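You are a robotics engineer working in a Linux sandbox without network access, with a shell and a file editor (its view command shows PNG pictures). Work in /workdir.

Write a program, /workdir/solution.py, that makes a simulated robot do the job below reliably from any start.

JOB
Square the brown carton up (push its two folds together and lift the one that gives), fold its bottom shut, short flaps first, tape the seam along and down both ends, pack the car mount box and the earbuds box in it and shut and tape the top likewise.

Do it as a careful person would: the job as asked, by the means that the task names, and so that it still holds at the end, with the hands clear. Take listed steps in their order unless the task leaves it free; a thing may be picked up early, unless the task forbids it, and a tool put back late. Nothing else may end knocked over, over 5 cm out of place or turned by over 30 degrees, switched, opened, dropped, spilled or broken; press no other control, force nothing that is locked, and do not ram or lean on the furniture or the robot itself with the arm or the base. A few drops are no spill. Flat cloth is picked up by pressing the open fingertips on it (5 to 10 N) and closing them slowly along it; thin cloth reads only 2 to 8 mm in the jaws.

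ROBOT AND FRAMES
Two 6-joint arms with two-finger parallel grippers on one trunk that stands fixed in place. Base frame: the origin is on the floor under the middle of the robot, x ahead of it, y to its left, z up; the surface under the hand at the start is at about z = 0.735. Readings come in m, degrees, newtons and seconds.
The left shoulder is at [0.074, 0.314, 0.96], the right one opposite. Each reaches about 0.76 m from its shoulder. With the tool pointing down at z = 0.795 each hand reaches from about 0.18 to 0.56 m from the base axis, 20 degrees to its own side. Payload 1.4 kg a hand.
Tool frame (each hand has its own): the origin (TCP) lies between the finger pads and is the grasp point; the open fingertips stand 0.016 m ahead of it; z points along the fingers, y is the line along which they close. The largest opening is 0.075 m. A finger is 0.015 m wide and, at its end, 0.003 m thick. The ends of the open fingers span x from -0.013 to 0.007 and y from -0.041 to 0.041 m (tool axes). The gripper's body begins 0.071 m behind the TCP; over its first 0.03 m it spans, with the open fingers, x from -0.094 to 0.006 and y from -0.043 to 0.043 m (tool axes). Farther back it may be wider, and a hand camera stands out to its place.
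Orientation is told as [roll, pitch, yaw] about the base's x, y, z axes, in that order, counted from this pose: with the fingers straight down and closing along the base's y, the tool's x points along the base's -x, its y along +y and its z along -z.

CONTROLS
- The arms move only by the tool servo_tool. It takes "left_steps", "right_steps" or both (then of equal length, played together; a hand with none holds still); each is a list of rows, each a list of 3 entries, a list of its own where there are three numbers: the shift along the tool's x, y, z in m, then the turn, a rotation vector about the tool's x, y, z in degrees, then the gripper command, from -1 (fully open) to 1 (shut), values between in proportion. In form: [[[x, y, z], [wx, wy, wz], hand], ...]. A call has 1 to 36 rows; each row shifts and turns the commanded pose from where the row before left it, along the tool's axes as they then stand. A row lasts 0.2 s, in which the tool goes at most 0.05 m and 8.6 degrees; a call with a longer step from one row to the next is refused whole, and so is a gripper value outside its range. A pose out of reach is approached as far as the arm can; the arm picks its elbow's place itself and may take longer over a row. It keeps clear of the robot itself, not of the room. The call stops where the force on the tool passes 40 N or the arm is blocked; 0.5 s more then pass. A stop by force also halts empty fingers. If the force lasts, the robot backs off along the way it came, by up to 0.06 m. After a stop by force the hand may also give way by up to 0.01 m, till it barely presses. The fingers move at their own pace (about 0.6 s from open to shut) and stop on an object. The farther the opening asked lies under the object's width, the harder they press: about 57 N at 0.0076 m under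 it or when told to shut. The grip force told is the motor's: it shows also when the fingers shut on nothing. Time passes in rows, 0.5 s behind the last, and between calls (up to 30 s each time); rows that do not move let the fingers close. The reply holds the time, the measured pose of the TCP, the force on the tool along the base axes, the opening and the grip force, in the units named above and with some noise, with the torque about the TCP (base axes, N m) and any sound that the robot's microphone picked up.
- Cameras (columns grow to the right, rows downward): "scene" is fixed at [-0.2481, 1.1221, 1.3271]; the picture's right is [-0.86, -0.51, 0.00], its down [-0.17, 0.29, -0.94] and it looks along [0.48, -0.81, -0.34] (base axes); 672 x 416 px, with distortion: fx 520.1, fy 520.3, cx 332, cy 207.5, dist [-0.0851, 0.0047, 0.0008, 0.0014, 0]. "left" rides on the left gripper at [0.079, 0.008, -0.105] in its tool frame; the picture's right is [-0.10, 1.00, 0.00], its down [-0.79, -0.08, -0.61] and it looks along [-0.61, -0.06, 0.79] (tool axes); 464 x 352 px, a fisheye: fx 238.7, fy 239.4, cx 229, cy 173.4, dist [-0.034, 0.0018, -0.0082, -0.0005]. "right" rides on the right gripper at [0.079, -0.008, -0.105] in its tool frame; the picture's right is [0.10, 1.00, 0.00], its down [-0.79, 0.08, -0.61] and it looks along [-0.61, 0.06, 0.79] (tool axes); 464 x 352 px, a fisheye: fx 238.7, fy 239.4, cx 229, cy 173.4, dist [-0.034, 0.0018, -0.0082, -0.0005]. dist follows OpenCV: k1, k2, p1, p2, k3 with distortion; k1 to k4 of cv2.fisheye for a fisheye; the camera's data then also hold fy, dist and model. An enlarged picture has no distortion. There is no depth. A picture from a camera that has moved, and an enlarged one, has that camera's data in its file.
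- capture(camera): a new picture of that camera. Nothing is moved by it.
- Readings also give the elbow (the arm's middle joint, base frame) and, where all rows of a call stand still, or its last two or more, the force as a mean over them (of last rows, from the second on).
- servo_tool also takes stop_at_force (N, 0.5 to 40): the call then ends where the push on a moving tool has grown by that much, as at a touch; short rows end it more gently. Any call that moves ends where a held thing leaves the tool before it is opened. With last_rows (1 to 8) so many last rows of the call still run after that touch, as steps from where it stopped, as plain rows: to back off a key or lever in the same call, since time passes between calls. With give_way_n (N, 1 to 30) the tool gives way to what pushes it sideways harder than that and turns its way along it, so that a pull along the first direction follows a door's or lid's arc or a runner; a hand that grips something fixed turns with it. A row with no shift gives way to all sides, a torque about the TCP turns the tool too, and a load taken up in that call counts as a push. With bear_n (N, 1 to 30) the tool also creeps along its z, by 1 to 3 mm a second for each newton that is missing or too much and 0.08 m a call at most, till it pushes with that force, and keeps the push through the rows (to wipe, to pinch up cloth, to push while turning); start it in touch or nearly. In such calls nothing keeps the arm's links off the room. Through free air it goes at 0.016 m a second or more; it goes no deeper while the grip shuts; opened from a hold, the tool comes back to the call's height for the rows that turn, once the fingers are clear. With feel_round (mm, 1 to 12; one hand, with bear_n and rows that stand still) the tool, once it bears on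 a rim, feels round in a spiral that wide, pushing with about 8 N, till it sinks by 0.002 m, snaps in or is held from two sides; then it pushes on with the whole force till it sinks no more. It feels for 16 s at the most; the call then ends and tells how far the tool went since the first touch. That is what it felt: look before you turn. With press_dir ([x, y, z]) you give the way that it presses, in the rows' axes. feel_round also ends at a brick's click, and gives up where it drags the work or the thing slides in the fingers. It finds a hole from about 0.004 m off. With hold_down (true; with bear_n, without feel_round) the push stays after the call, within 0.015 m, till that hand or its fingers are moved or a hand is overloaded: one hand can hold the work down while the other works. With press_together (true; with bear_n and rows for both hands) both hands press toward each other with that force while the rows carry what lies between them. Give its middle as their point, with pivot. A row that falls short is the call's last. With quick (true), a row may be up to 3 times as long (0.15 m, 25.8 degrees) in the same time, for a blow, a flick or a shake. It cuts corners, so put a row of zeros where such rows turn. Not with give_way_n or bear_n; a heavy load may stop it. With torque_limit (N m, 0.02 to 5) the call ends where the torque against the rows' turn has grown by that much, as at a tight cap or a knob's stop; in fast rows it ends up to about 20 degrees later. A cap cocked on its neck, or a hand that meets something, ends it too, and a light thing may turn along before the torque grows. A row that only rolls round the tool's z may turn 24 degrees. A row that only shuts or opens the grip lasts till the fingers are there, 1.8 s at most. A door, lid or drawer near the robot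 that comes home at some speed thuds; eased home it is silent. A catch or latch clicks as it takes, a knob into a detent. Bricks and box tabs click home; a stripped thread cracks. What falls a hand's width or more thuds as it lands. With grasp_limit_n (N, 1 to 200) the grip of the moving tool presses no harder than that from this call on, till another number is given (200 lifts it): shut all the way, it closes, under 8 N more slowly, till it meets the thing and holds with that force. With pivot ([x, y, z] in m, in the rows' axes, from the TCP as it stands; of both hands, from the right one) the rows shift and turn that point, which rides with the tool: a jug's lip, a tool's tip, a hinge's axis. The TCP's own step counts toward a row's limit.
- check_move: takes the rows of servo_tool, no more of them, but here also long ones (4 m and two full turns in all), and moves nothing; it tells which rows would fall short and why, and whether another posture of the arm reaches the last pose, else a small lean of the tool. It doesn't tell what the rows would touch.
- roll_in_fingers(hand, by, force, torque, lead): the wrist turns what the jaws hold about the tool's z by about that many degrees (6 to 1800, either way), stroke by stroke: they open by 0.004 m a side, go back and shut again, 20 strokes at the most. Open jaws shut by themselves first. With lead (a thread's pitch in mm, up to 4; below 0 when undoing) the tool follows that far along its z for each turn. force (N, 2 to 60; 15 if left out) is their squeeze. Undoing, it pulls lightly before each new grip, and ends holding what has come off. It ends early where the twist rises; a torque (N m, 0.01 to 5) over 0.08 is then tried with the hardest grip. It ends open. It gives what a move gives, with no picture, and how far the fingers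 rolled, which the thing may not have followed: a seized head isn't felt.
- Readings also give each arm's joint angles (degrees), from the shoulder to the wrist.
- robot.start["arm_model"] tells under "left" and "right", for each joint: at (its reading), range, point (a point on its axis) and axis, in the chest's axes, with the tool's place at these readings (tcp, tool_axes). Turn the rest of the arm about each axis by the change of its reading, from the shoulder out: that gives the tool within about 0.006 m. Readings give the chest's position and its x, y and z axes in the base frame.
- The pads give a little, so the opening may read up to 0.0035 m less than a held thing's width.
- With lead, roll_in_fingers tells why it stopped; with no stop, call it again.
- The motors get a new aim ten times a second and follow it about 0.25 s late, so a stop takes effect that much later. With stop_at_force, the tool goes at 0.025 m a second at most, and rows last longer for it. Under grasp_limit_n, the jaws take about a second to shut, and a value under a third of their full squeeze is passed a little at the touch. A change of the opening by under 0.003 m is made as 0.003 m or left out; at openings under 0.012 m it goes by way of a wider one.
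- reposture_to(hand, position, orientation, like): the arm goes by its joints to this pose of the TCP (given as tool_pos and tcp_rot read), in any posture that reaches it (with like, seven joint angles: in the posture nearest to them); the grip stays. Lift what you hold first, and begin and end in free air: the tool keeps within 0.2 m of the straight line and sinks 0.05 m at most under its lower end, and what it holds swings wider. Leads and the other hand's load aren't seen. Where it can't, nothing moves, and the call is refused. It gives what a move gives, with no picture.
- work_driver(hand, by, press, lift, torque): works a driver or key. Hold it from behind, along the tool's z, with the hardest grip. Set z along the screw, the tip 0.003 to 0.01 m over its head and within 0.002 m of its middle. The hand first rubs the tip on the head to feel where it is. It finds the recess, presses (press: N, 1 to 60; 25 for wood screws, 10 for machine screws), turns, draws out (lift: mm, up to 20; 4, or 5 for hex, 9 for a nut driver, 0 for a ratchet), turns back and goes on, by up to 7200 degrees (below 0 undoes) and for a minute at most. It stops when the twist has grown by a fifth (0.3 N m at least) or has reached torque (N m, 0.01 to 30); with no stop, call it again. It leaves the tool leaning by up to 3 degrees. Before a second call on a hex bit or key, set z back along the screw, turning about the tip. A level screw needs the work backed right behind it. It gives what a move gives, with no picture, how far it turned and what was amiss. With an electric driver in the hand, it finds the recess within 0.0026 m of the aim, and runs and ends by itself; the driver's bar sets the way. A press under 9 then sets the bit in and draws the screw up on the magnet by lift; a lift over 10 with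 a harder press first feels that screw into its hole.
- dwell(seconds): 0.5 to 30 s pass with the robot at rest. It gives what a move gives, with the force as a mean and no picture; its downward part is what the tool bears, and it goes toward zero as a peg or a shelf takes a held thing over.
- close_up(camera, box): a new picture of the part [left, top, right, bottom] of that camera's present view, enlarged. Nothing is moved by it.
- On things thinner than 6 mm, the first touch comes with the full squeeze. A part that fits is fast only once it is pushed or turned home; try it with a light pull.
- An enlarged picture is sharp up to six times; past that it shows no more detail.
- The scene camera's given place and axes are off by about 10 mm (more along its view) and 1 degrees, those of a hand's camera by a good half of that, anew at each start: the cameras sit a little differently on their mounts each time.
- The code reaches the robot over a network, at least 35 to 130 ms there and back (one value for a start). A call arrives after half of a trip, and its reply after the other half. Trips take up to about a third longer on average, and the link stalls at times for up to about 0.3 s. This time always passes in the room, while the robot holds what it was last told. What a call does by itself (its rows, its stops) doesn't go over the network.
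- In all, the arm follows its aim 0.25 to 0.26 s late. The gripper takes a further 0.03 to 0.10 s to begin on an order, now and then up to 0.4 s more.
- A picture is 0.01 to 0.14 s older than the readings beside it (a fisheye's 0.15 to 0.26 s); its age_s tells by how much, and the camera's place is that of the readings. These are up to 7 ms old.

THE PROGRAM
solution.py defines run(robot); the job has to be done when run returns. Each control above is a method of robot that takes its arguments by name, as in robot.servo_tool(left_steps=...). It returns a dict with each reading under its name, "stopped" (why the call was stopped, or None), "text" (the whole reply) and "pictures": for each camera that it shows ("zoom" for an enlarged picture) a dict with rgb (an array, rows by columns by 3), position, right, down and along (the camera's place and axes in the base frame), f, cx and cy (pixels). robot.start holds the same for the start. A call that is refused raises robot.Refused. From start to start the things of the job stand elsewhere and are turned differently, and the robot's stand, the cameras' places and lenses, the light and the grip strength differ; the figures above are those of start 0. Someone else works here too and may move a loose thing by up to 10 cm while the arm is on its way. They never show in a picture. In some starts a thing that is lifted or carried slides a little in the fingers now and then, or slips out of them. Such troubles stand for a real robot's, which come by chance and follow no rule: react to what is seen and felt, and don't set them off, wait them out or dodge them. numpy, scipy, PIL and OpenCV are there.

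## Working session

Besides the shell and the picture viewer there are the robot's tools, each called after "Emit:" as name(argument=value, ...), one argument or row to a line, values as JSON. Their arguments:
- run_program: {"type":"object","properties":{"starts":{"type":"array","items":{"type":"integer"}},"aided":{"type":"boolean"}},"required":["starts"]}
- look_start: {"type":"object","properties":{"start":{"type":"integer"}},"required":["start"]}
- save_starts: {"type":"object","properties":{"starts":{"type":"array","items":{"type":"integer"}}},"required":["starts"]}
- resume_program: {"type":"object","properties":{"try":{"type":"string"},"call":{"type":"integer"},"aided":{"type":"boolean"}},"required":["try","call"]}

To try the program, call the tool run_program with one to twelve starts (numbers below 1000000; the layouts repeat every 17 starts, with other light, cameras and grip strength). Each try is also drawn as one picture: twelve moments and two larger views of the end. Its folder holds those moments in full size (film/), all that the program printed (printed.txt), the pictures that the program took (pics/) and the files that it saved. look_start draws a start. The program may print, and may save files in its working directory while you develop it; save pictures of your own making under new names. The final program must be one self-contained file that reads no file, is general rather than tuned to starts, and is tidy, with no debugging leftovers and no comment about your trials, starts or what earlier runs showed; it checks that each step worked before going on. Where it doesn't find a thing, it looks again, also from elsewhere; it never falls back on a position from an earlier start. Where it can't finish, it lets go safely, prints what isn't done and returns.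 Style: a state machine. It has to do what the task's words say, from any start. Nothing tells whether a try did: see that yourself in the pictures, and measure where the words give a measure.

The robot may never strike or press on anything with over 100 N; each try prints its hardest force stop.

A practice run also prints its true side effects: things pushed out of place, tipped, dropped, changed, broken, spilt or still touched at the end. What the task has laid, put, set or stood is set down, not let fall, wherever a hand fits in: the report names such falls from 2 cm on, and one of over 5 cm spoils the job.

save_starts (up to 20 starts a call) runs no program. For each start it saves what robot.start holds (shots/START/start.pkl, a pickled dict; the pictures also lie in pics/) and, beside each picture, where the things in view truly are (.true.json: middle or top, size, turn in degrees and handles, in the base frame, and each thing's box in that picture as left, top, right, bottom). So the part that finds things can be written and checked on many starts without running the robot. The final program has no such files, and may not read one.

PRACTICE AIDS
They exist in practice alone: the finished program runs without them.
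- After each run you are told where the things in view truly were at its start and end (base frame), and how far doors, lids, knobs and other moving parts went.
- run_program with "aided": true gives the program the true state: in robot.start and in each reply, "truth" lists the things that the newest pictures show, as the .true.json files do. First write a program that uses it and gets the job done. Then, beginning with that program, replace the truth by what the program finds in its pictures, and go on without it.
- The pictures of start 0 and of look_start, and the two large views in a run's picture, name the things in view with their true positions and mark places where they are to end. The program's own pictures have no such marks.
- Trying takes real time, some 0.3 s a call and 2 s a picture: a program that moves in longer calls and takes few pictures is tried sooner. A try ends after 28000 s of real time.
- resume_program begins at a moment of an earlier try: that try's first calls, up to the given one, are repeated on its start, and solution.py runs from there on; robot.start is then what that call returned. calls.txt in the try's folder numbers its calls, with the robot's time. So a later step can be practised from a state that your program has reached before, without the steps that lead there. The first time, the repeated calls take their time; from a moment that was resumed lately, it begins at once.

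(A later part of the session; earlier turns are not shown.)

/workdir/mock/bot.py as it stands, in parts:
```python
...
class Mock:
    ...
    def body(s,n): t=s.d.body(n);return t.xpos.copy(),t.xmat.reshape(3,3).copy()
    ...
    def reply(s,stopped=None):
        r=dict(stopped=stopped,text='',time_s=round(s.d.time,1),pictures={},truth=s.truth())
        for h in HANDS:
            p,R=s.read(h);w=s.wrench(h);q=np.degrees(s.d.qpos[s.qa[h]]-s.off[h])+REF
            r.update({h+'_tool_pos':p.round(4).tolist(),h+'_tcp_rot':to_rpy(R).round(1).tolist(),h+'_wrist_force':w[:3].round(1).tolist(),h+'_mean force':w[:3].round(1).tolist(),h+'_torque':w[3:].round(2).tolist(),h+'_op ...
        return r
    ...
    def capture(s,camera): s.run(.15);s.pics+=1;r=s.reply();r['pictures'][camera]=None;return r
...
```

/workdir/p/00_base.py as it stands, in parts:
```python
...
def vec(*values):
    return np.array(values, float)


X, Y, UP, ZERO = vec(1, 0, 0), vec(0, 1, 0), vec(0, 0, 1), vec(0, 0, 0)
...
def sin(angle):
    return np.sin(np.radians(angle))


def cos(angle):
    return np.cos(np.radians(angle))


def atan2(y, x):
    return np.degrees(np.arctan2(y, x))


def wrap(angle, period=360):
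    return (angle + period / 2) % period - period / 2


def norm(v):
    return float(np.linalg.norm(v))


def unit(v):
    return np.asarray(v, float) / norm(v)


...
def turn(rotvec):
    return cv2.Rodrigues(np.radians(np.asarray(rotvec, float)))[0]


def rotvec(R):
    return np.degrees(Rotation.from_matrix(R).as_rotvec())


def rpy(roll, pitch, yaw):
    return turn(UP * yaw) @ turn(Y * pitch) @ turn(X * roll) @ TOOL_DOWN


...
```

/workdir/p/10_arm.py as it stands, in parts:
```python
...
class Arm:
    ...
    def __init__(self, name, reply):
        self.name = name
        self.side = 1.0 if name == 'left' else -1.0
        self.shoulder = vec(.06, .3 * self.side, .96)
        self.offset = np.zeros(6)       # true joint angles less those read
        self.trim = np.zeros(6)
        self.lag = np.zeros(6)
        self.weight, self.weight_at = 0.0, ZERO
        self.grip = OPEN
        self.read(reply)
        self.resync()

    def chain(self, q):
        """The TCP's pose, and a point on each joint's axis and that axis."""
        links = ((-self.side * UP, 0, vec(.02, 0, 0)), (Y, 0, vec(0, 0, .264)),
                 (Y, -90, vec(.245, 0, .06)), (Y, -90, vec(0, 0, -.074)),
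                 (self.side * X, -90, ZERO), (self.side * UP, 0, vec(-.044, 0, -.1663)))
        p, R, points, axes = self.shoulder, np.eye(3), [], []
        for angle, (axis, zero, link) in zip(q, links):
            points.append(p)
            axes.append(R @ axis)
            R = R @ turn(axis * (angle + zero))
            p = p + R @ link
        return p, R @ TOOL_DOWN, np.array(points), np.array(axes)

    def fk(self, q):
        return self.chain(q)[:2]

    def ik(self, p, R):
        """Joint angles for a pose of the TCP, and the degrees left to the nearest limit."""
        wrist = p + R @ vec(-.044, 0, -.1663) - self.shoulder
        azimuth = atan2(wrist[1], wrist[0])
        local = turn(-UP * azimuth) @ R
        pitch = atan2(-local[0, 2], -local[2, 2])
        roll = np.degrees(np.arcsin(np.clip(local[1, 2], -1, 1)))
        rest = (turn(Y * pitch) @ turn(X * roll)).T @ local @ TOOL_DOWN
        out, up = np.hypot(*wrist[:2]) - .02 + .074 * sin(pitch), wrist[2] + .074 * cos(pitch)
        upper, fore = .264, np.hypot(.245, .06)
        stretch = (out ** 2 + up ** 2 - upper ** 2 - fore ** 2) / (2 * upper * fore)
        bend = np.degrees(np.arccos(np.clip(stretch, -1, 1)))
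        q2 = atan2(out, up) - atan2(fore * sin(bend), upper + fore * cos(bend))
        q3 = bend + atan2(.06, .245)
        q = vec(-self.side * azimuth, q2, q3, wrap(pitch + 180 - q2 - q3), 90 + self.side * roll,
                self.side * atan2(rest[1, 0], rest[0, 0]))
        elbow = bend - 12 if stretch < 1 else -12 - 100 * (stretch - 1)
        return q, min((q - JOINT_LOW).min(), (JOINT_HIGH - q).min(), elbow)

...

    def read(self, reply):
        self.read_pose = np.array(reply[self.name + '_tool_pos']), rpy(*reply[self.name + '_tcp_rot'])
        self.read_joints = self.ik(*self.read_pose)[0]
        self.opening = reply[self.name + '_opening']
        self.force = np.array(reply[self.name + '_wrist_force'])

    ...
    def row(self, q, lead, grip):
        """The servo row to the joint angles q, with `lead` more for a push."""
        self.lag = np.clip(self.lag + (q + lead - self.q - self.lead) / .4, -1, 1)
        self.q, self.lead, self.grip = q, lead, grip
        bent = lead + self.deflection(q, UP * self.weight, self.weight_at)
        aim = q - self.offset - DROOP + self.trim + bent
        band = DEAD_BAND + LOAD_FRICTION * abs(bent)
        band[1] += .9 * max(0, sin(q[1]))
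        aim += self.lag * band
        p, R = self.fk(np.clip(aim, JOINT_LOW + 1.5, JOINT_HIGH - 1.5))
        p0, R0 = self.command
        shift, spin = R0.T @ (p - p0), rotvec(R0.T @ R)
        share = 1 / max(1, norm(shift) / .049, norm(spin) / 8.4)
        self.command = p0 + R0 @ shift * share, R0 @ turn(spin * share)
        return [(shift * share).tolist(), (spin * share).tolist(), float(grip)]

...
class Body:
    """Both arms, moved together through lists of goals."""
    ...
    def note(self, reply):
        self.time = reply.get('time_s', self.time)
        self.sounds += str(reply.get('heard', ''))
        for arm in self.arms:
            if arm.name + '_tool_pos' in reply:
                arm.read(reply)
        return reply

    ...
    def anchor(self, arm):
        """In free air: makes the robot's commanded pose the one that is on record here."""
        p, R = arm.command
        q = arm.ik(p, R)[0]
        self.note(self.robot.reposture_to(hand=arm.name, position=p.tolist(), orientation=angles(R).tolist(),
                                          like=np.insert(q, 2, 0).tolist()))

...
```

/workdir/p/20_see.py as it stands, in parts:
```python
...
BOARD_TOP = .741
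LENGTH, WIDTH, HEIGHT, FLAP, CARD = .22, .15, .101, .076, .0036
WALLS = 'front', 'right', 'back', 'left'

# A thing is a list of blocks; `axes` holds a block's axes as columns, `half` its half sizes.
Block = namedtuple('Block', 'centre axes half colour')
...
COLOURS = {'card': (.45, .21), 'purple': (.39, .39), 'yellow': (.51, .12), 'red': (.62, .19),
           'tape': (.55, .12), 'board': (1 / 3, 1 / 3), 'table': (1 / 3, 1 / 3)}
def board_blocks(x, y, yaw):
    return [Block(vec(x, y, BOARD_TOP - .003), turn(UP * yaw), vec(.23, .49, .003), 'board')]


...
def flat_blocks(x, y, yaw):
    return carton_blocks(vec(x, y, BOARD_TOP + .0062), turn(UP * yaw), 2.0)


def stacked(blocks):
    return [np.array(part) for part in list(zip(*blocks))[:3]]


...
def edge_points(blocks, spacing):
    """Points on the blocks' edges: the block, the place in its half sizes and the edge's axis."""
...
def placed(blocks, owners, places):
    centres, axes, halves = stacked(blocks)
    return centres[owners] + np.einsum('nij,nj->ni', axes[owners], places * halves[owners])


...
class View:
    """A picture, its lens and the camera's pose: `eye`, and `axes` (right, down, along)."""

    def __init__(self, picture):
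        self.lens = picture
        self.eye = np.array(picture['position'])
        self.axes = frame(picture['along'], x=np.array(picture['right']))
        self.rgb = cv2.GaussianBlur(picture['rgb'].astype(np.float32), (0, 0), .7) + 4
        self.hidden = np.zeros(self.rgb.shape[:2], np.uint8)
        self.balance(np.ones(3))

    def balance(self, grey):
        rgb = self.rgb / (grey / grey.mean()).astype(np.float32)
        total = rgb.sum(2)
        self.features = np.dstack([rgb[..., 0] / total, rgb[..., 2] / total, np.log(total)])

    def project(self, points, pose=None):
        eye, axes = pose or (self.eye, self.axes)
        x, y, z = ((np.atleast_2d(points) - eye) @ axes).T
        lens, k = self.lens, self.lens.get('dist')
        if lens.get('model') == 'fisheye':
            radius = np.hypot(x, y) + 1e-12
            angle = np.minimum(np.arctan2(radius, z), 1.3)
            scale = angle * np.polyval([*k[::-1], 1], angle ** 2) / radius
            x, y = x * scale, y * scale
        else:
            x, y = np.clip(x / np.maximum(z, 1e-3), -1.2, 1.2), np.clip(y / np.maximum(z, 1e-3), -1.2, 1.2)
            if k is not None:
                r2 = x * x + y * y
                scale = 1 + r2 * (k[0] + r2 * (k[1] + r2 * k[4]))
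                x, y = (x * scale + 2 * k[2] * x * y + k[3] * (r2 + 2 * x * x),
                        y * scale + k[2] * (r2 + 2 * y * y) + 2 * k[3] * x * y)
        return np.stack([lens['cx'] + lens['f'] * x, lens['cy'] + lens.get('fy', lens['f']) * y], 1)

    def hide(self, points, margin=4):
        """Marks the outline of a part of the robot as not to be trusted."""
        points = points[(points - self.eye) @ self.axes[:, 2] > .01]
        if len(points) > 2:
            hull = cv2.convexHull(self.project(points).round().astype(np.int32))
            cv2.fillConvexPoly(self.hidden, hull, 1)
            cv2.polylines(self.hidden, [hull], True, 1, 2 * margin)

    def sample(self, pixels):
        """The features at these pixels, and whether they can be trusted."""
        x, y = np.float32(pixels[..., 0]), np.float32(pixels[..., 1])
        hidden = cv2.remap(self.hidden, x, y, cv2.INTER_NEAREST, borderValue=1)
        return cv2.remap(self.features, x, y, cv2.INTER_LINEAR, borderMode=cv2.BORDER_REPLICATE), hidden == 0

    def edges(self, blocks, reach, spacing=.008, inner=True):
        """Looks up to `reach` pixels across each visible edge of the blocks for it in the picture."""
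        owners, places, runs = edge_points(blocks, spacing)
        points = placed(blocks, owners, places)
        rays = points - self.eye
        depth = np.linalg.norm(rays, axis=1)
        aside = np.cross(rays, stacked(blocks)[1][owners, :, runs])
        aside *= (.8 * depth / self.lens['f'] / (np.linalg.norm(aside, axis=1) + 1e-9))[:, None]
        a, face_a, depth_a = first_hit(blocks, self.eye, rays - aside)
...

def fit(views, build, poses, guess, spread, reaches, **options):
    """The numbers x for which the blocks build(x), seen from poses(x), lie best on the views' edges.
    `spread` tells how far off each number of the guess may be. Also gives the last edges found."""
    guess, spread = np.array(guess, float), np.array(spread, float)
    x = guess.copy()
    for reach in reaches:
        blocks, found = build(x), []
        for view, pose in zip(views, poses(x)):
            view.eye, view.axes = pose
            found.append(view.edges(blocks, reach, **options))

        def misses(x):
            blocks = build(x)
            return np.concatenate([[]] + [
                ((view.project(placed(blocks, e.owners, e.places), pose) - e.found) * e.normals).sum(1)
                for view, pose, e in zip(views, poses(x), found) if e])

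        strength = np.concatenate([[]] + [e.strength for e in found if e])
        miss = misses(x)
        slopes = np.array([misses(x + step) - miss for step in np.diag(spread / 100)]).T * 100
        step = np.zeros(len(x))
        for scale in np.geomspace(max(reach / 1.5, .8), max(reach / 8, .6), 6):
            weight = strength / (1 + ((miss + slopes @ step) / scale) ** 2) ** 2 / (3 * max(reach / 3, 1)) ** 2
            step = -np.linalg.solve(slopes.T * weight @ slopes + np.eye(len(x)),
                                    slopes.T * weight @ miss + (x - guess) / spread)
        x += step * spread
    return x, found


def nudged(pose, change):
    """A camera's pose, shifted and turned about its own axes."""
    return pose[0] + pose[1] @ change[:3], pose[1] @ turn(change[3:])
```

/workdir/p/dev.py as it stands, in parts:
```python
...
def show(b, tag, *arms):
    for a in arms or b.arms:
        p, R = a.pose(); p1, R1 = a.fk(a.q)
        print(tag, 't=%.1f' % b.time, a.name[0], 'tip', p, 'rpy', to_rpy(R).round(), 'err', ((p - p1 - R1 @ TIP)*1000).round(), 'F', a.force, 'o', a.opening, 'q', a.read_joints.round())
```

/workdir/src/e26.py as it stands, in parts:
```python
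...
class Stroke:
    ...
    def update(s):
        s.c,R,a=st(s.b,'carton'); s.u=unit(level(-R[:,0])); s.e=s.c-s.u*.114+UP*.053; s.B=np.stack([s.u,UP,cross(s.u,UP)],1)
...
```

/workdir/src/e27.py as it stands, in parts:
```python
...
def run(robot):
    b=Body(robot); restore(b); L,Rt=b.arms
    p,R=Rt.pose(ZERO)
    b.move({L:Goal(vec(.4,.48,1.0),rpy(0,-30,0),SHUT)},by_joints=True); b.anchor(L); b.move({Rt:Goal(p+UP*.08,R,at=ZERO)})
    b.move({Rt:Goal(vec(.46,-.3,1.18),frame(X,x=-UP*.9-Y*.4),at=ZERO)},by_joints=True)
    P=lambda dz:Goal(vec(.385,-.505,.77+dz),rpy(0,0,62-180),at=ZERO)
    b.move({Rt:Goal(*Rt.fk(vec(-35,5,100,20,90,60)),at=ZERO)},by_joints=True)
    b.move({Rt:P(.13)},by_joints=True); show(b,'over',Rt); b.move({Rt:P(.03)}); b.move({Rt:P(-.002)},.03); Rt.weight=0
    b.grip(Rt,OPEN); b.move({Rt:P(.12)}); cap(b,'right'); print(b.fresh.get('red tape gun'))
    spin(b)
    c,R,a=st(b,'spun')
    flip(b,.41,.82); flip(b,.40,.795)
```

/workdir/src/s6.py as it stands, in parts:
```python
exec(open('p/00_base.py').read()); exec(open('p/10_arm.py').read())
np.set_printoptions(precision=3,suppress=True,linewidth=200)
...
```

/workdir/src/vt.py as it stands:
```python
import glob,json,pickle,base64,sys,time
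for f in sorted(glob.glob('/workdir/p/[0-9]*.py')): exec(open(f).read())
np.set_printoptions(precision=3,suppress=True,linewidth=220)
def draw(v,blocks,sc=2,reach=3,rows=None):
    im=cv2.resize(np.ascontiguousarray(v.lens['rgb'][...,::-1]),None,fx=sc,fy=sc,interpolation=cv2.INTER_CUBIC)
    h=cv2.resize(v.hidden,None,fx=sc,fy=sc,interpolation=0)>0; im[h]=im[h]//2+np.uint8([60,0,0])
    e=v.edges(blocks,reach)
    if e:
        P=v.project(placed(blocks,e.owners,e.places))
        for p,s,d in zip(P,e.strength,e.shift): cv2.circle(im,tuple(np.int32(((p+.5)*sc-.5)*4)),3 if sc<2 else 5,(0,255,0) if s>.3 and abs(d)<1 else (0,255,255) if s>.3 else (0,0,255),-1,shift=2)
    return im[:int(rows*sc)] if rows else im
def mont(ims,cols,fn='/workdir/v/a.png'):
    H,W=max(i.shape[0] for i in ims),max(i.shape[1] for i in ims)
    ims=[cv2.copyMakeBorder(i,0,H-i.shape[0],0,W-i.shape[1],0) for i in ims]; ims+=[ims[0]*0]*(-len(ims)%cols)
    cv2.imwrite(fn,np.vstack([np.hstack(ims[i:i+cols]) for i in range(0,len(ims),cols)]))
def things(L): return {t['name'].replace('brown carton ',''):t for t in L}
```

View /workdir/v/a.png

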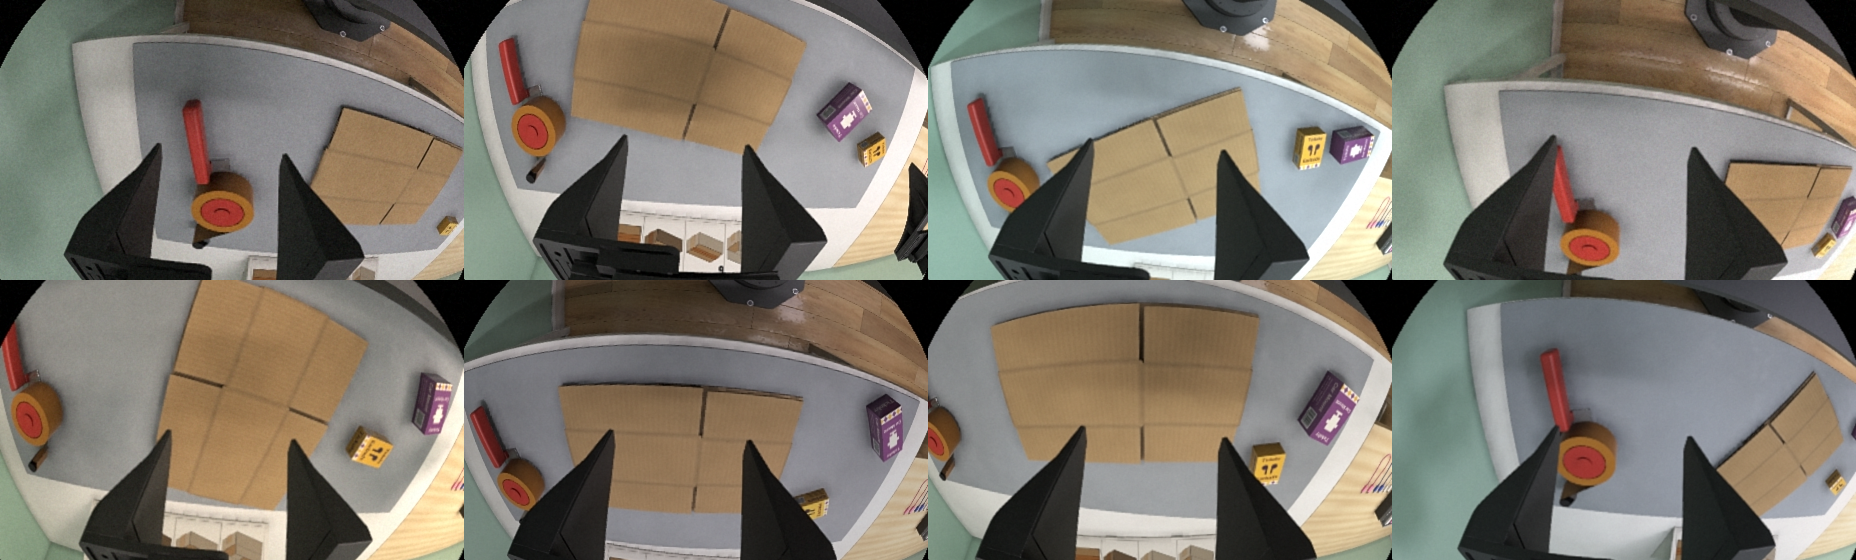

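```bash
cd /workdir
python3 - <<'E'
import re
s=open('p/10_arm.py').read()
s=s.replace("""        self.offset = np.zeros(6)       # true joint angles less those read
""","""        self.offset = np.zeros(6)       # true joint angles less those read
        self.shift = ZERO               # the shoulder's true place less the one told
""")
s=s.replace("p, R, points, axes = self.shoulder, np.eye(3), [], []","p, R, points, axes = self.shoulder + self.shift, np.eye(3), [], []")
s=s.replace("wrist = p + R @ vec(-.044, 0, -.1663) - self.shoulder","wrist = p + R @ vec(-.044, 0, -.1663) - self.shoulder - self.shift")
s=s.replace("""    def read(self, reply):
        self.read_pose = np.array(reply[self.name + '_tool_pos']), rpy(*reply[self.name + '_tcp_rot'])
        self.read_joints = self.ik(*self.read_pose)[0]
""","""    def told_joints(self, p, R):
        \"\"\"The joint readings that go with a pose as the robot tells it.\"\"\"
        return self.ik(p + self.shift, R)[0]

    def calibrate(self, offset, shift):
        self.q = self.q + offset - self.offset
        self.offset, self.shift = offset, shift

    def read(self, reply):
        self.read_pose = np.array(reply[self.name + '_tool_pos']), rpy(*reply[self.name + '_tcp_rot'])
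        self.read_joints = self.told_joints(*self.read_pose)
""")
s=s.replace("shift, spin = R0.T @ (p - p0), rotvec(R0.T @ R)","shift, spin = R0.T @ (p - self.shift - p0), rotvec(R0.T @ R)")
s=s.replace("        q = arm.ik(p, R)[0]\n        self.note(self.robot.reposture","        q = arm.told_joints(p, R)\n        self.note(self.robot.reposture")
open('p/10_arm.py','w').write(s)

s=open('p/20_see.py').read()
s=s.replace("WALLS = 'front', 'right', 'back', 'left'\n","BOXES = {'car mount box': ('purple', vec(.105, .055, .048)),\n         'earbuds box': ('yellow', vec(.075, .054, .032))}\n")
s=s.replace("""def stacked(blocks):""",'''def box_blocks(name, x, y, yaw, foot=BOARD_TOP):
    colour, size = BOXES[name]
    return [Block(vec(x, y, foot + size[2] / 2), turn(UP * yaw), size / 2, colour)]


def disc_blocks(centre, axes, radius, half, colour):
    size = vec(radius * .99, radius * .265, half)
    return [Block(centre, axes @ turn(UP * angle), size, colour) for angle in range(0, 180, 30)]


def gun_blocks(handle, axes):
    """The axes run from the handle to the nose, toward the roll, and up when the gun lies."""
    roll = handle + axes @ vec(.1205, .024, 0)
    return ([Block(handle, axes, vec(.0635, .0125, .015), 'red')]
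            + disc_blocks(roll, axes, .0525, .024, 'tape') + disc_blocks(roll, axes, .037, .0255, 'red'))


def stacked(blocks):''')
s=s.replace("""        self.hidden = np.zeros(self.rgb.shape[:2], np.uint8)
        self.balance(np.ones(3))
""","""        self.uncover()
        self.balance(np.ones(3))

    def uncover(self):
        rows, columns = np.indices(self.rgb.shape[:2])
        self.hidden = np.uint8(np.hypot(columns - self.lens['cx'], rows - self.lens['cy']) > self.lens['f'])
""")
s=s.replace("""    def edges(self, blocks""",'''    def look_at(self, points):
        """As sample, for an array of rows of points in space."""
        flat = points.reshape(-1, 3)
        pixels = np.where(((flat - self.eye) @ self.axes[:, 2])[:, None] > 0, self.project(flat), -9)
        return self.sample(pixels.reshape(*points.shape[:2], 2))

    def edges(self, blocks''')
s=s.replace("""def nudged(pose""",'''def likeness(features, colours):
    return np.exp(-((features[..., :2] - colours) ** 2).sum(-1) / .055 ** 2)


def moved(points, places):
    """The points for each of the places (x, y, yaw) of the thing that they belong to."""
    x, y, z = points.T
    c, s = cos(places[:, 2:]), sin(places[:, 2:])
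    return np.stack([places[:, :1] + c * x - s * y, places[:, 1:2] + s * x + c * y, z + 0 * c], -1)


def grid(middle, spans, steps):
    axes = [m + np.arange(-span, span + step / 2, step) for m, span, step in zip(middle, spans, steps)]
    return np.stack(np.meshgrid(*axes), -1).reshape(-1, len(axes))


def coloured(views, blocks, places):
    """How well the pictures show the blocks' colours with the thing at each of these places."""
    owners, spots, _ = edge_points(blocks, max(block.half.max() for block in blocks) / 3)
    chosen = np.linspace(0, len(owners) - 1, 70).astype(int)
    owners, points = owners[chosen], placed(blocks, owners[chosen], spots[chosen] * .85)
    colours = np.array([COLOURS[blocks[k].colour] for k in owners])
    scores = []
    for some in np.array_split(places, len(places) // 5000 + 1):
        seen = [view.look_at(moved(points, some)) for view in views]
        scores.append(sum(((likeness(features, colours) - .55) * trusted).mean(1) for features, trusted in seen))
    return np.concatenate(scores) / len(views) / .45


def support(found):
    """The share of the edges in view that the pictures show where they should be."""
    shown = np.concatenate([[]] + [(e.strength > .3) & (abs(e.shift) < 2.5) for e in found if e])
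    return shown.sum() / (len(shown) + 8)


def nudged(pose''')
# the hand cameras are the only ones used
a=s.index("        lens, k = self.lens"); b=s.index("    def hide(")
s=s[:a]+'''        radius = np.hypot(x, y) + 1e-12
        angle = np.minimum(np.arctan2(radius, z), 1.3)
        scale = angle * np.polyval([*self.lens['dist'][::-1], 1], angle ** 2) / radius
        return np.stack([self.lens['cx'] + self.lens['f'] * x * scale,
                         self.lens['cy'] + self.lens['fy'] * y * scale], 1)

'''+s[b:]
s=s.replace('"""A picture, its lens and the camera\'s pose','"""A fisheye picture, its lens and the camera\'s pose')
open('p/20_see.py','w').write(s)
E
cat > p/30_eyes.py <<'E'
# ---------------------------------------------------------------- the hand cameras

FINGER = vec((-.008, 0, .016), (.006, 0, .016), (-.008, .003, .016), (.006, .003, .016), (-.014, 0, .011),
             (-.088, 0, -.057), (.006, 0, -.07), (.006, .031, -.058), (-.088, .029, -.057), (-.04, .017, -.012))
PALM = vec(*itertools.product((-.096, -.05, .008), (-.07, 0, .07), (-.058, -.1)))
BALL = vec(*(unit(v) for v in itertools.product((-1, 0, 1), repeat=3) if any(v)))


class Eyes:
    """Takes pictures with the hand cameras and learns from them how the arms truly stand."""

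    def __init__(self, body):
        self.body = body
        self.told, self.mount, self.grey = {}, {}, {}
        for arm in body.arms:
            view, (p, R) = View(body.robot.start['pictures'][arm.name]), arm.read_pose
            self.told[arm] = self.mount[arm] = R.T @ (view.eye - p), R.T @ view.axes
            self.grey[arm] = np.ones(3)

    def take(self, arm):
        view = View(self.body.note(self.body.robot.capture(camera=arm.name))['pictures'][arm.name])
        place, axes = self.told[arm]
        tool = view.axes @ axes.T
        view.arm, view.joints = arm, {other: other.read_joints for other in self.body.arms}
        view.joints[arm] = arm.told_joints(view.eye - tool @ place, tool)
        view.openings = {other: other.opening for other in self.body.arms}
        return self.place(view)

    def place(self, view):
        """Gives a view the camera's true pose and colours, and hides the robot in it."""
        view.eye, view.axes = self.camera(view, view.arm.offset, view.arm.shift, self.mount[view.arm])
        view.balance(self.grey[view.arm])
        view.uncover()
        view.hidden[262:] = 1
        for arm, q in view.joints.items():
            p, R, joints, _ = arm.chain(q + arm.offset)
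            for side in (-1, 1):
                view.hide(p + ((FINGER + Y * view.openings[arm] / 2) * vec(1, side, 1)) @ R.T)
            view.hide(p + PALM @ R.T)
            if arm is not view.arm:
                view.hide(p + np.r_[BALL * .03 + vec(.087, 0, -.116), BALL * .04 + vec(-.044, 0, -.12)] @ R.T)
                for a, b in zip(joints, [*joints[1:], p + R @ vec(-.044, 0, -.1)]):
                    view.hide(np.r_[a + BALL * .055, b + BALL * .055])
        return view

    @staticmethod
    def camera(view, offset, shift, mount):
        p, R = view.arm.fk(view.joints[view.arm] + offset)
        return p - view.arm.shift + shift + R @ mount[0], R @ mount[1]

    def learn_grey(self, views):
        """The colour that the board has in each camera."""
        points = grid((.45, -.2, BOARD_TOP), (.13, .36, 0), (.02, .02, 1))[None]
        for arm in self.body.arms:
            self.grey[arm] = np.ones(3)
            seen = [self.place(view).look_at(points) for view in views if view.arm is arm]
            red, blue = np.concatenate([features[trusted][:, :2] for features, trusted in seen]).T
            plain = red - blue < np.percentile(red - blue, 20) + .04
            red, blue = np.median(red[plain]), np.median(blue[plain])
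            self.grey[arm] = vec(red, 1 - red - blue, blue)

    def calibrate(self, views):
        """Fits the arms' errors and the places of carton and board to views of those two.
        Gives the two places and the share of their edges that the poorest views show."""
        arms = self.body.arms
        self.learn_grey(views)
        views = [self.place(view) for view in views]
        places = grid((.44, -.15, -50), (.2, .26, 85), (.02, .02, 10))
        flat = places[coloured(views, flat_blocks(0, 0, 0), places).argmax()]

        def errors(x):
            return {arm: (e[:6], e[6:9], nudged(self.told[arm], e[9:]))
                    for arm, e in zip(arms, x[:30].reshape(2, 15))}

        def poses(x):
            known = errors(x)
            return [self.camera(view, *known[view.arm]) for view in views]

        def build(x):
            return flat_blocks(*x[30:33]) + (board_blocks(*x[33:]) if len(x) > 33 else [])

        def adopt(x):
            for arm, (offset, shift, mount) in errors(x).items():
                arm.calibrate(offset, shift)
                self.mount[arm] = mount
            for view in views:
                self.place(view)

        spread = np.r_[[.5, .5, .5, 3, 3, 3, .012, .012, .012, .004, .004, .004, .5, .5, .5] * 2, .1, .1, 20]
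        guess = np.r_[np.zeros(30), flat]
        x = fit(views, build, poses, guess, spread, (34, 26, 20, 14, 10, 6, 4), inner=False)[0]
        adopt(x)
        board = self.find_board(views)
        x, found = fit(views, build, poses, np.r_[guess, board], np.r_[spread, .1, .1, 20], (10, 7, 5, 3, 3),
                       start=np.r_[x, board], inner=False)
        adopt(x)
        quality = np.percentile([support([e]) for e in found], 20)
        return self.oriented(views, x[30:33]), x[33:], quality

    @staticmethod
    def find_board(views):
        """The board is darker than the table all round its rim."""
        along = np.linspace(-.9, .9, 12)
        rim = np.concatenate([np.roll(np.c_[along, 0 * along + side], k, 1) for side in (-1, 1) for k in (0, 1)])
        places, score = grid((.46, -.2, 0), (.15, .22, 2), (.008, .008, 2)), 0
        for view in views:
            (inner, seen), (outer, seen_too) = (
                view.look_at(moved(np.c_[rim * (vec(.23, .49) + out), 0 * rim[:, 0] + BOARD_TOP], places))
                for out in (-.009, .009))
            plain = likeness(inner, COLOURS['board']) * likeness(outer, COLOURS['table']) * seen * seen_too
            score += (np.clip(outer[..., 2] - inner[..., 2], -.1, .25) * plain).sum(1)
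        return places[score.argmax()]

    @staticmethod
    def oriented(views, flat):
        """The flat carton's place with the yaw that puts its short upper wall where the slots say."""
        lines = grid((-.035, 0, BOARD_TOP + .011), (.012, .115, 0), (.002, .01, 1))
        lines = lines[abs(lines[:, 1]) > .06]
        places, dark = np.array([flat, flat + vec(0, 0, 180)]), 0
        for view in views:
            features, trusted = view.look_at(moved(lines, places))
            light, seen = features[..., 2].reshape(2, -1, 13), trusted.reshape(2, -1, 13).all(2)
            dark += ((np.median(light, 2) - light.min(2)) * seen).sum(1)
        x, y, yaw = places[dark.argmax()]
        return vec(x, y, wrap(yaw + 90) - 90)

    @staticmethod
    def locate(views, build, guess, spread, spans):
        """Finds the thing build(x, y, yaw, ...) up to `spans` from the guess.
        Gives its numbers and the share of its edges that the views show."""
        guess, poses = np.array(guess, float), [(view.eye, view.axes) for view in views]
        places = grid(guess[:3], spans, (.01, .01, 10))
        score = coloured(views, build(0, 0, 0, *guess[3:]), places)
        results = []
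        for _ in range(3):
            best = places[score.argmax()]
            x, found = fit(views, lambda x: build(*x), lambda x: poses, np.r_[best, guess[3:]],
                           [.02, .02, 12, *spread], (12, 8, 5, 4))
            shown = coloured(views, build(0, 0, 0, *x[3:]), x[None, :3])[0]
            results.append((support(found) * (shown > 0), x))
            if results[-1][0] > .7:
                break
            score[(abs(places - best) < (.025, .025, 25)).all(1)] = -9
        quality, x = max(results, key=lambda result: result[0])
        return x, quality


E
sed -i 's/def fit(views, build, poses, guess, spread, reaches, \*\*options):/def fit(views, build, poses, guess, spread, reaches, start=None, **options):/; s/^    x = guess.copy()$/    x = np.array(guess if start is None else start)/' p/20_see.py
cat > src/c4.py <<'E'
exec(open('/workdir/src/vt.py').read())
class Rb: pass
def load(s,ks):
    D=pickle.load(open(f'/workdir/runs/045_start{s}/calib.pkl','rb')); T={}
    for r in D: T.update(things(r['truth']))
    r=Rb(); r.start=D[0]; b=Body(r); e=Eyes(b)
    P={n:[d['pictures'][n] for d in D[1:] if n in d['pictures']] for n in('left','right')}; V=[]
    for k in ks:
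        for a in b.arms:
            v=View(P[a.name][k]); pl,ax=e.told[a]; t=v.axes@ax.T; a.read_joints=a.told_joints(v.eye-t@pl,t)
        for a in b.arms:
            r.capture=lambda camera:{'pictures':{camera:P[camera][k]}}; V.append(e.take(a))
    return b,e,V,T
if __name__=='__main__':
  for s in map(int,sys.argv[1:]):
    b,e,V,T=load(s,range(16)); t=time.time()
    flat,board,q=e.calibrate(V)
    f,k=vec(*T['brown carton']['centre']),vec(*T['back wall']['centre']); c=(f+k)/2; yaw=atan2(*(k-f)[1::-1]); B=T['packing board']
    print(s,'%.1fs'%(time.time()-t),'q %.2f'%q,'flat err',(flat-vec(*c[:2],yaw))*[1000,1000,1],'board err',(board-vec(*B['centre'][:2],B['yaw']+90))*[1000,1000,1])
    for a in b.arms: print('  ',a.offset.round(1),(a.shift*1000).round(),((e.mount[a][0]-e.told[a][0])*1000).round(1),e.grey[a])
    pickle.dump(({a.name:(a.offset,a.shift,e.mount[a],e.grey[a]) for a in b.arms},flat,board),open(f'/tmp/c4_{s}.pkl','wb'))
    mont([draw(v,flat_blocks(*flat)+board_blocks(*board),1,rows=265) for v in V[:12]],3)
E
python3 src/c4.py 0 1 5 7 10 3
```

```text
0 7.8s q 0.51 flat err [-55.542  47.875  91.898] board err [ 1.277 -7.626 -0.284]
   [-0.5  0.2  0.1  0.5 -3.2  2.4] [15. -1.  3.] [ 0.8 -2.1 -4.5] [0.342 0.331 0.328]
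   [-0.2  0.1 -0.1 -4.1  1.1 -1.1] [-16.   1.   4.] [ 1.3  3.5 -3.8] [0.332 0.33  0.338]
1 7.1s q 0.59 flat err [-354.075  239.657  -10.037] board err [-13.056  -5.931   0.066]
   [ 0.4  0.2  0.3  4.9 -0.5  4.6] [ 9.  1. -4.] [ 6.9  3.6 -7.3] [0.321 0.333 0.346]
   [ 0.6 -0.   0.2  1.4  2.8 -1.3] [-7. -1.  1.] [ 8.8 -1.4 -9.1] [0.332 0.337 0.331]
5 7.3s q 0.89 flat err [-12.141  -4.117  -0.247] board err [-13.671  -1.477   0.022]
   [-0.1  0.2  0.4  1.2 -0.6  1.4] [-4.  2. -0.] [ 3.8  4.7 -6.5] [0.323 0.335 0.342]
   [-0.2  0.   0.4  3.  -0.7 -2.7] [ 4. -2. -1.] [-1.8  0.8 -2.8] [0.311 0.337 0.352]
7 7.2s q 0.93 flat err [-10.414   0.048  -0.273] board err [-10.841  -1.362   0.378]
   [-0.1  0.2  0.6  1.3  0.7 -2.7] [-1. -0. -2.] [ 6.9 -1.2 -6.6] [0.336 0.33  0.334]
   [-0.1 -0.2  0.3  2.4 -0.2 -1.8] [ 1.  0. -3.] [ 2.7  4.8 -7.9] [0.333 0.328 0.339]
10 7.2s q 0.81 flat err [-9.17  -2.237  0.256] board err [-10.4     0.493  -0.081]
   [ 0.2  0.4  0.2  0.9  0.7 -0.4] [ 0. -0.  4.] [  8.1   0.7 -12.1] [0.335 0.334 0.331]
   [ 0.2 -0.2  0.1  1.4  0.6 -2.5] [ 0. -0. -4.] [ 4.5 -2.7 -5.7] [0.343 0.336 0.322]
3 7.4s q 0.80 flat err [-3.608 -0.238 -0.352] board err [-5.91   0.174  0.041]
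   [0.1 0.3 0.3 0.4 0.3 2.2] [ 2. -1. -0.] [ 4.7 -1.7 -4.6] [0.334 0.333 0.334]
   [ 0.2 -0.   0.1  0.   0.5 -1.2] [-3.  1. -2.] [ 8.9  0.6 -7.9] [0.358 0.326 0.316]
```

View /workdir/v/a.png

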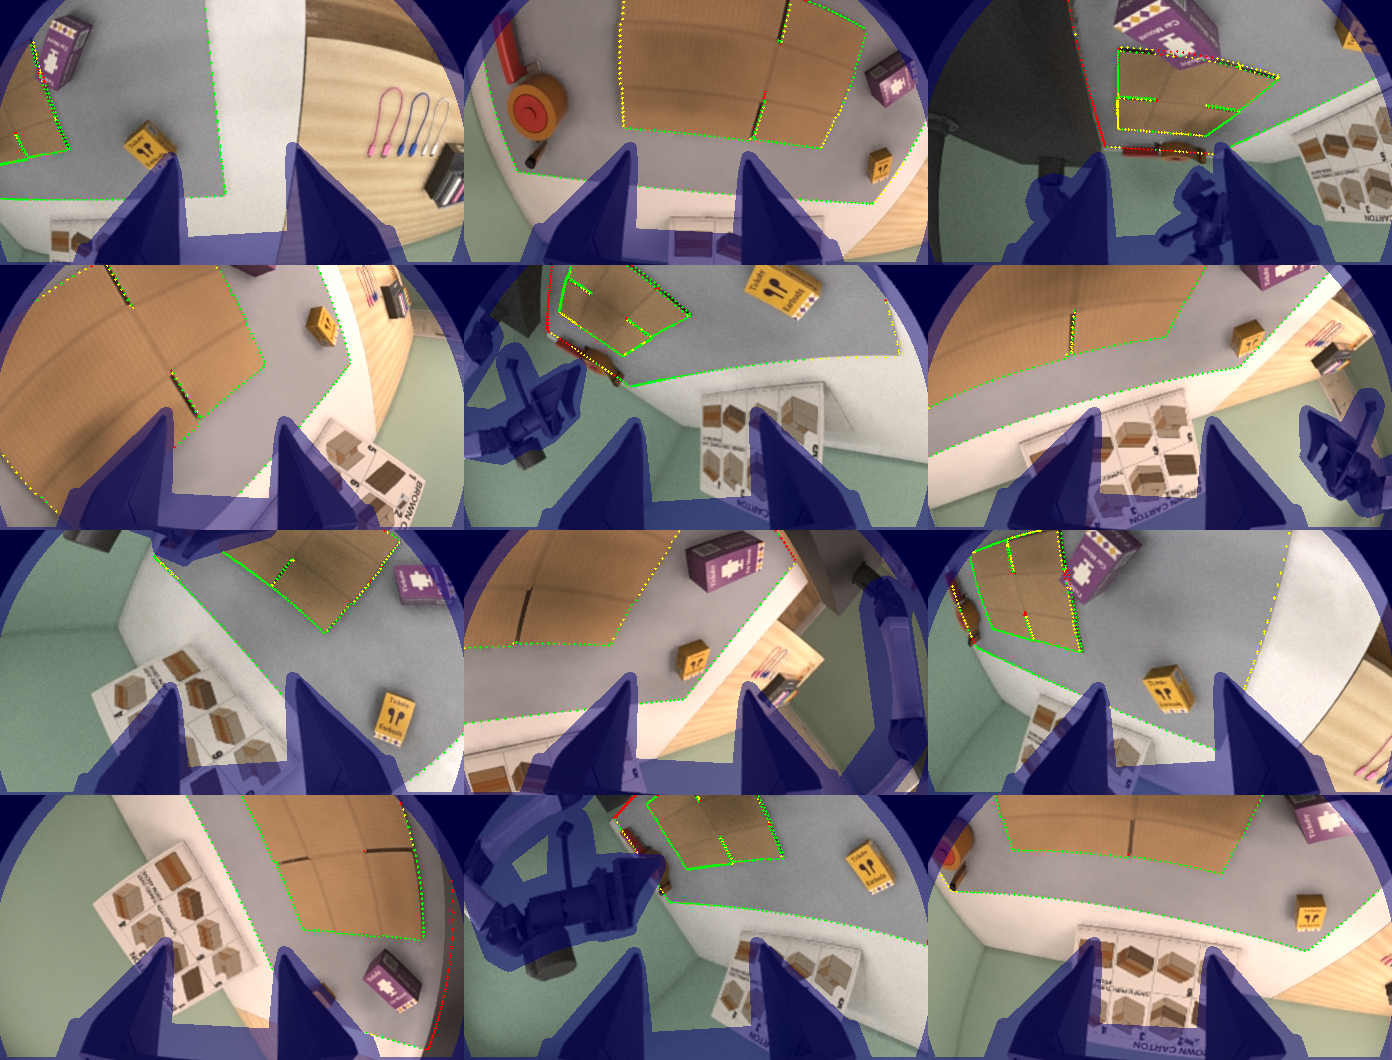

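```bash
cd /workdir; cat > /tmp/a.py <<'E'
exec(open('/workdir/src/c4.py').read().split("if __name__")[0])
for s in (0,1,3,5,7,10):
    b,e,V,T=load(s,range(16)); C,flat,board=pickle.load(open(f'/tmp/c4_{s}.pkl','rb'))
    for a in b.arms: a.calibrate(*C[a.name][:2]); e.mount[a],e.grey[a]=C[a.name][2:]
    V=[e.place(v) for v in V]; d=vec(*(board[:2]-T['packing board']['centre'][:2]),0)
    f,k=vec(*T['brown carton']['centre']),vec(*T['back wall']['centre']); c=(f+k)/2+d; yaw=atan2(*(k-f)[1::-1])
    G=T['red tape gun']; Rg=turn(UP*G['yaw']); h=vec(*G['handles'][0])+d
    box=lambda n,m:vec(*T[n]['centre'])+d+(np.random.rand(200,3)*2-1)*vec(*T[n]['size'])*.42@turn(UP*T[n]['yaw']).T
    r=np.random.rand(200,3)*2-1
    pts={'card':c+r*vec(.15,.1,0)@turn(UP*yaw).T,'purple':box('car mount box',0),'yellow':box('earbuds box',0),'red':h+r*vec(.05,.008,.01)@Rg.T,'core':h+(vec(.1205,.024,.025)+r*vec(.02,.02,0))@Rg.T,
      'tape':h+(vec(.1205,.024,.024)+np.c_[cos(r[:,0]*180),sin(r[:,0]*180),0*r[:,0]]*.045)@Rg.T}
    for a in b.arms:
        o=''
        for n,P in pts.items():
            F=np.concatenate([f[t] for f,t in (v.look_at(P[None]) for v in V if v.arm is a and norm(v.eye-P[0])<.6)]+[np.zeros((1,3))])
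            o+=' %s %s±%s'%(n,np.median(F[:,:2],0).round(2),(np.subtract(*np.percentile(F[:,:2],[80,20],axis=0))*50).round().astype(int))
        print(s,a.name[0],o)
    v=V[1]; p,R=v.arm.fk(v.joints[v.arm]+v.arm.offset); o=''
    for v in V[:2]:
      p,R=v.arm.fk(v.joints[v.arm]+v.arm.offset)
      dark=np.median([(w.rgb.max(2)) for w in V if w.arm is v.arm],0)<75
      for sd in(-1,1):
        px=v.project(p+R@vec(.006,sd*.039,.016))[0]; x0,y0=int(px[0])-20,int(px[1])-20; m=dark[y0:y0+40,x0:x0+40]; ys,xs=np.nonzero(m)
        o+=' %s'%(vec(x0+xs[ys<=ys.min()+1].mean(),y0+ys.min())-px).round(1)
    print('   tips',o)
E
python3 /tmp/a.py
```

```text
0 l  card [0.42 0.24]±[0 0] purple [0.37 0.35]±[2 2] yellow [0.45 0.19]±[2 2] red [0. 0.]±[0 0] core [0. 0.]±[0 0] tape [0. 0.]±[0 0]
0 r  card [0.42 0.24]±[0 0] purple [0.37 0.35]±[2 1] yellow [0.45 0.19]±[2 2] red [0.58 0.2 ]±[3 1] core [0.6  0.19]±[1 1] tape [0.51 0.16]±[5 2]
   tips  [-5.4  0.4] [ 1.6 -0.4] [-3.   4.7] [-0.6  4.4]
1 l  card [0.42 0.25]±[0 0] purple [0.37 0.34]±[2 2] yellow [0.45 0.19]±[3 3] red [0. 0.]±[0 0] core [0. 0.]±[0 0] tape [0. 0.]±[0 0]
1 r  card [0.42 0.24]±[0 0] purple [0.38 0.35]±[1 1] yellow [0.44 0.2 ]±[2 2] red [0.58 0.2 ]±[2 1] core [0.59 0.19]±[2 1] tape [0.51 0.16]±[3 2]
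   tips  [-2.8  6. ] [1.3 5.1] [-0.9  6.4] [0.9 6.2]
3 l  card [0.42 0.24]±[0 0] purple [0.37 0.34]±[2 2] yellow [0.48 0.16]±[1 1] red [0. 0.]±[0 0] core [0. 0.]±[0 0] tape [0. 0.]±[0 0]
3 r  card [0.42 0.24]±[0 0] purple [0.37 0.35]±[2 1] yellow [0.47 0.17]±[1 1] red [0.61 0.19]±[2 1] core [0.61 0.18]±[0 0] tape [0.54 0.17]±[4 2]
   tips  [1.9 3. ] [7.1 3. ] [-3.4  5.7] [-0.9  5.6]
5 l  card [0. 0.]±[0 0] purple [0.37 0.34]±[2 2] yellow [0.47 0.17]±[2 3] red [0. 0.]±[0 0] core [0. 0.]±[0 0] tape [0. 0.]±[0 0]
5 r  card [0.42 0.24]±[0 0] purple [0.38 0.35]±[1 1] yellow [0.46 0.18]±[2 2] red [0.58 0.2 ]±[1 1] core [0.6  0.18]±[1 0] tape [0.51 0.16]±[3 1]
   tips  [-1.8  1.8] [1.4 2. ] [-5.1  3.1] [2.7 3.8]
7 l  card [0.42 0.24]±[0 0] purple [0.38 0.35]±[1 1] yellow [0.44 0.19]±[1 2] red [0. 0.]±[0 0] core [0. 0.]±[0 0] tape [0. 0.]±[0 0]
7 r  card [0.42 0.24]±[0 0] purple [0.38 0.35]±[1 1] yellow [0.45 0.19]±[1 1] red [0.57 0.2 ]±[2 1] core [0.59 0.19]±[1 1] tape [0.51 0.17]±[4 2]
   tips  [-5.2  6.5] [-0.7  6.9] [-0.7  5.4] [3.4 5.8]
10 l  card [0.42 0.24]±[0 0] purple [0.37 0.34]±[2 2] yellow [0.48 0.16]±[1 3] red [0. 0.]±[0 0] core [0. 0.]±[0 0] tape [0. 0.]±[0 0]
10 r  card [0.42 0.24]±[0 0] purple [0.37 0.35]±[1 1] yellow [0.46 0.19]±[3 3] red [0.61 0.18]±[2 1] core [0.6  0.18]±[1 0] tape [0.52 0.17]±[5 2]
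   tips  [1.4 1.8] [4.3 0.9] [-2.6  3.9] [2.1 4. ]
```

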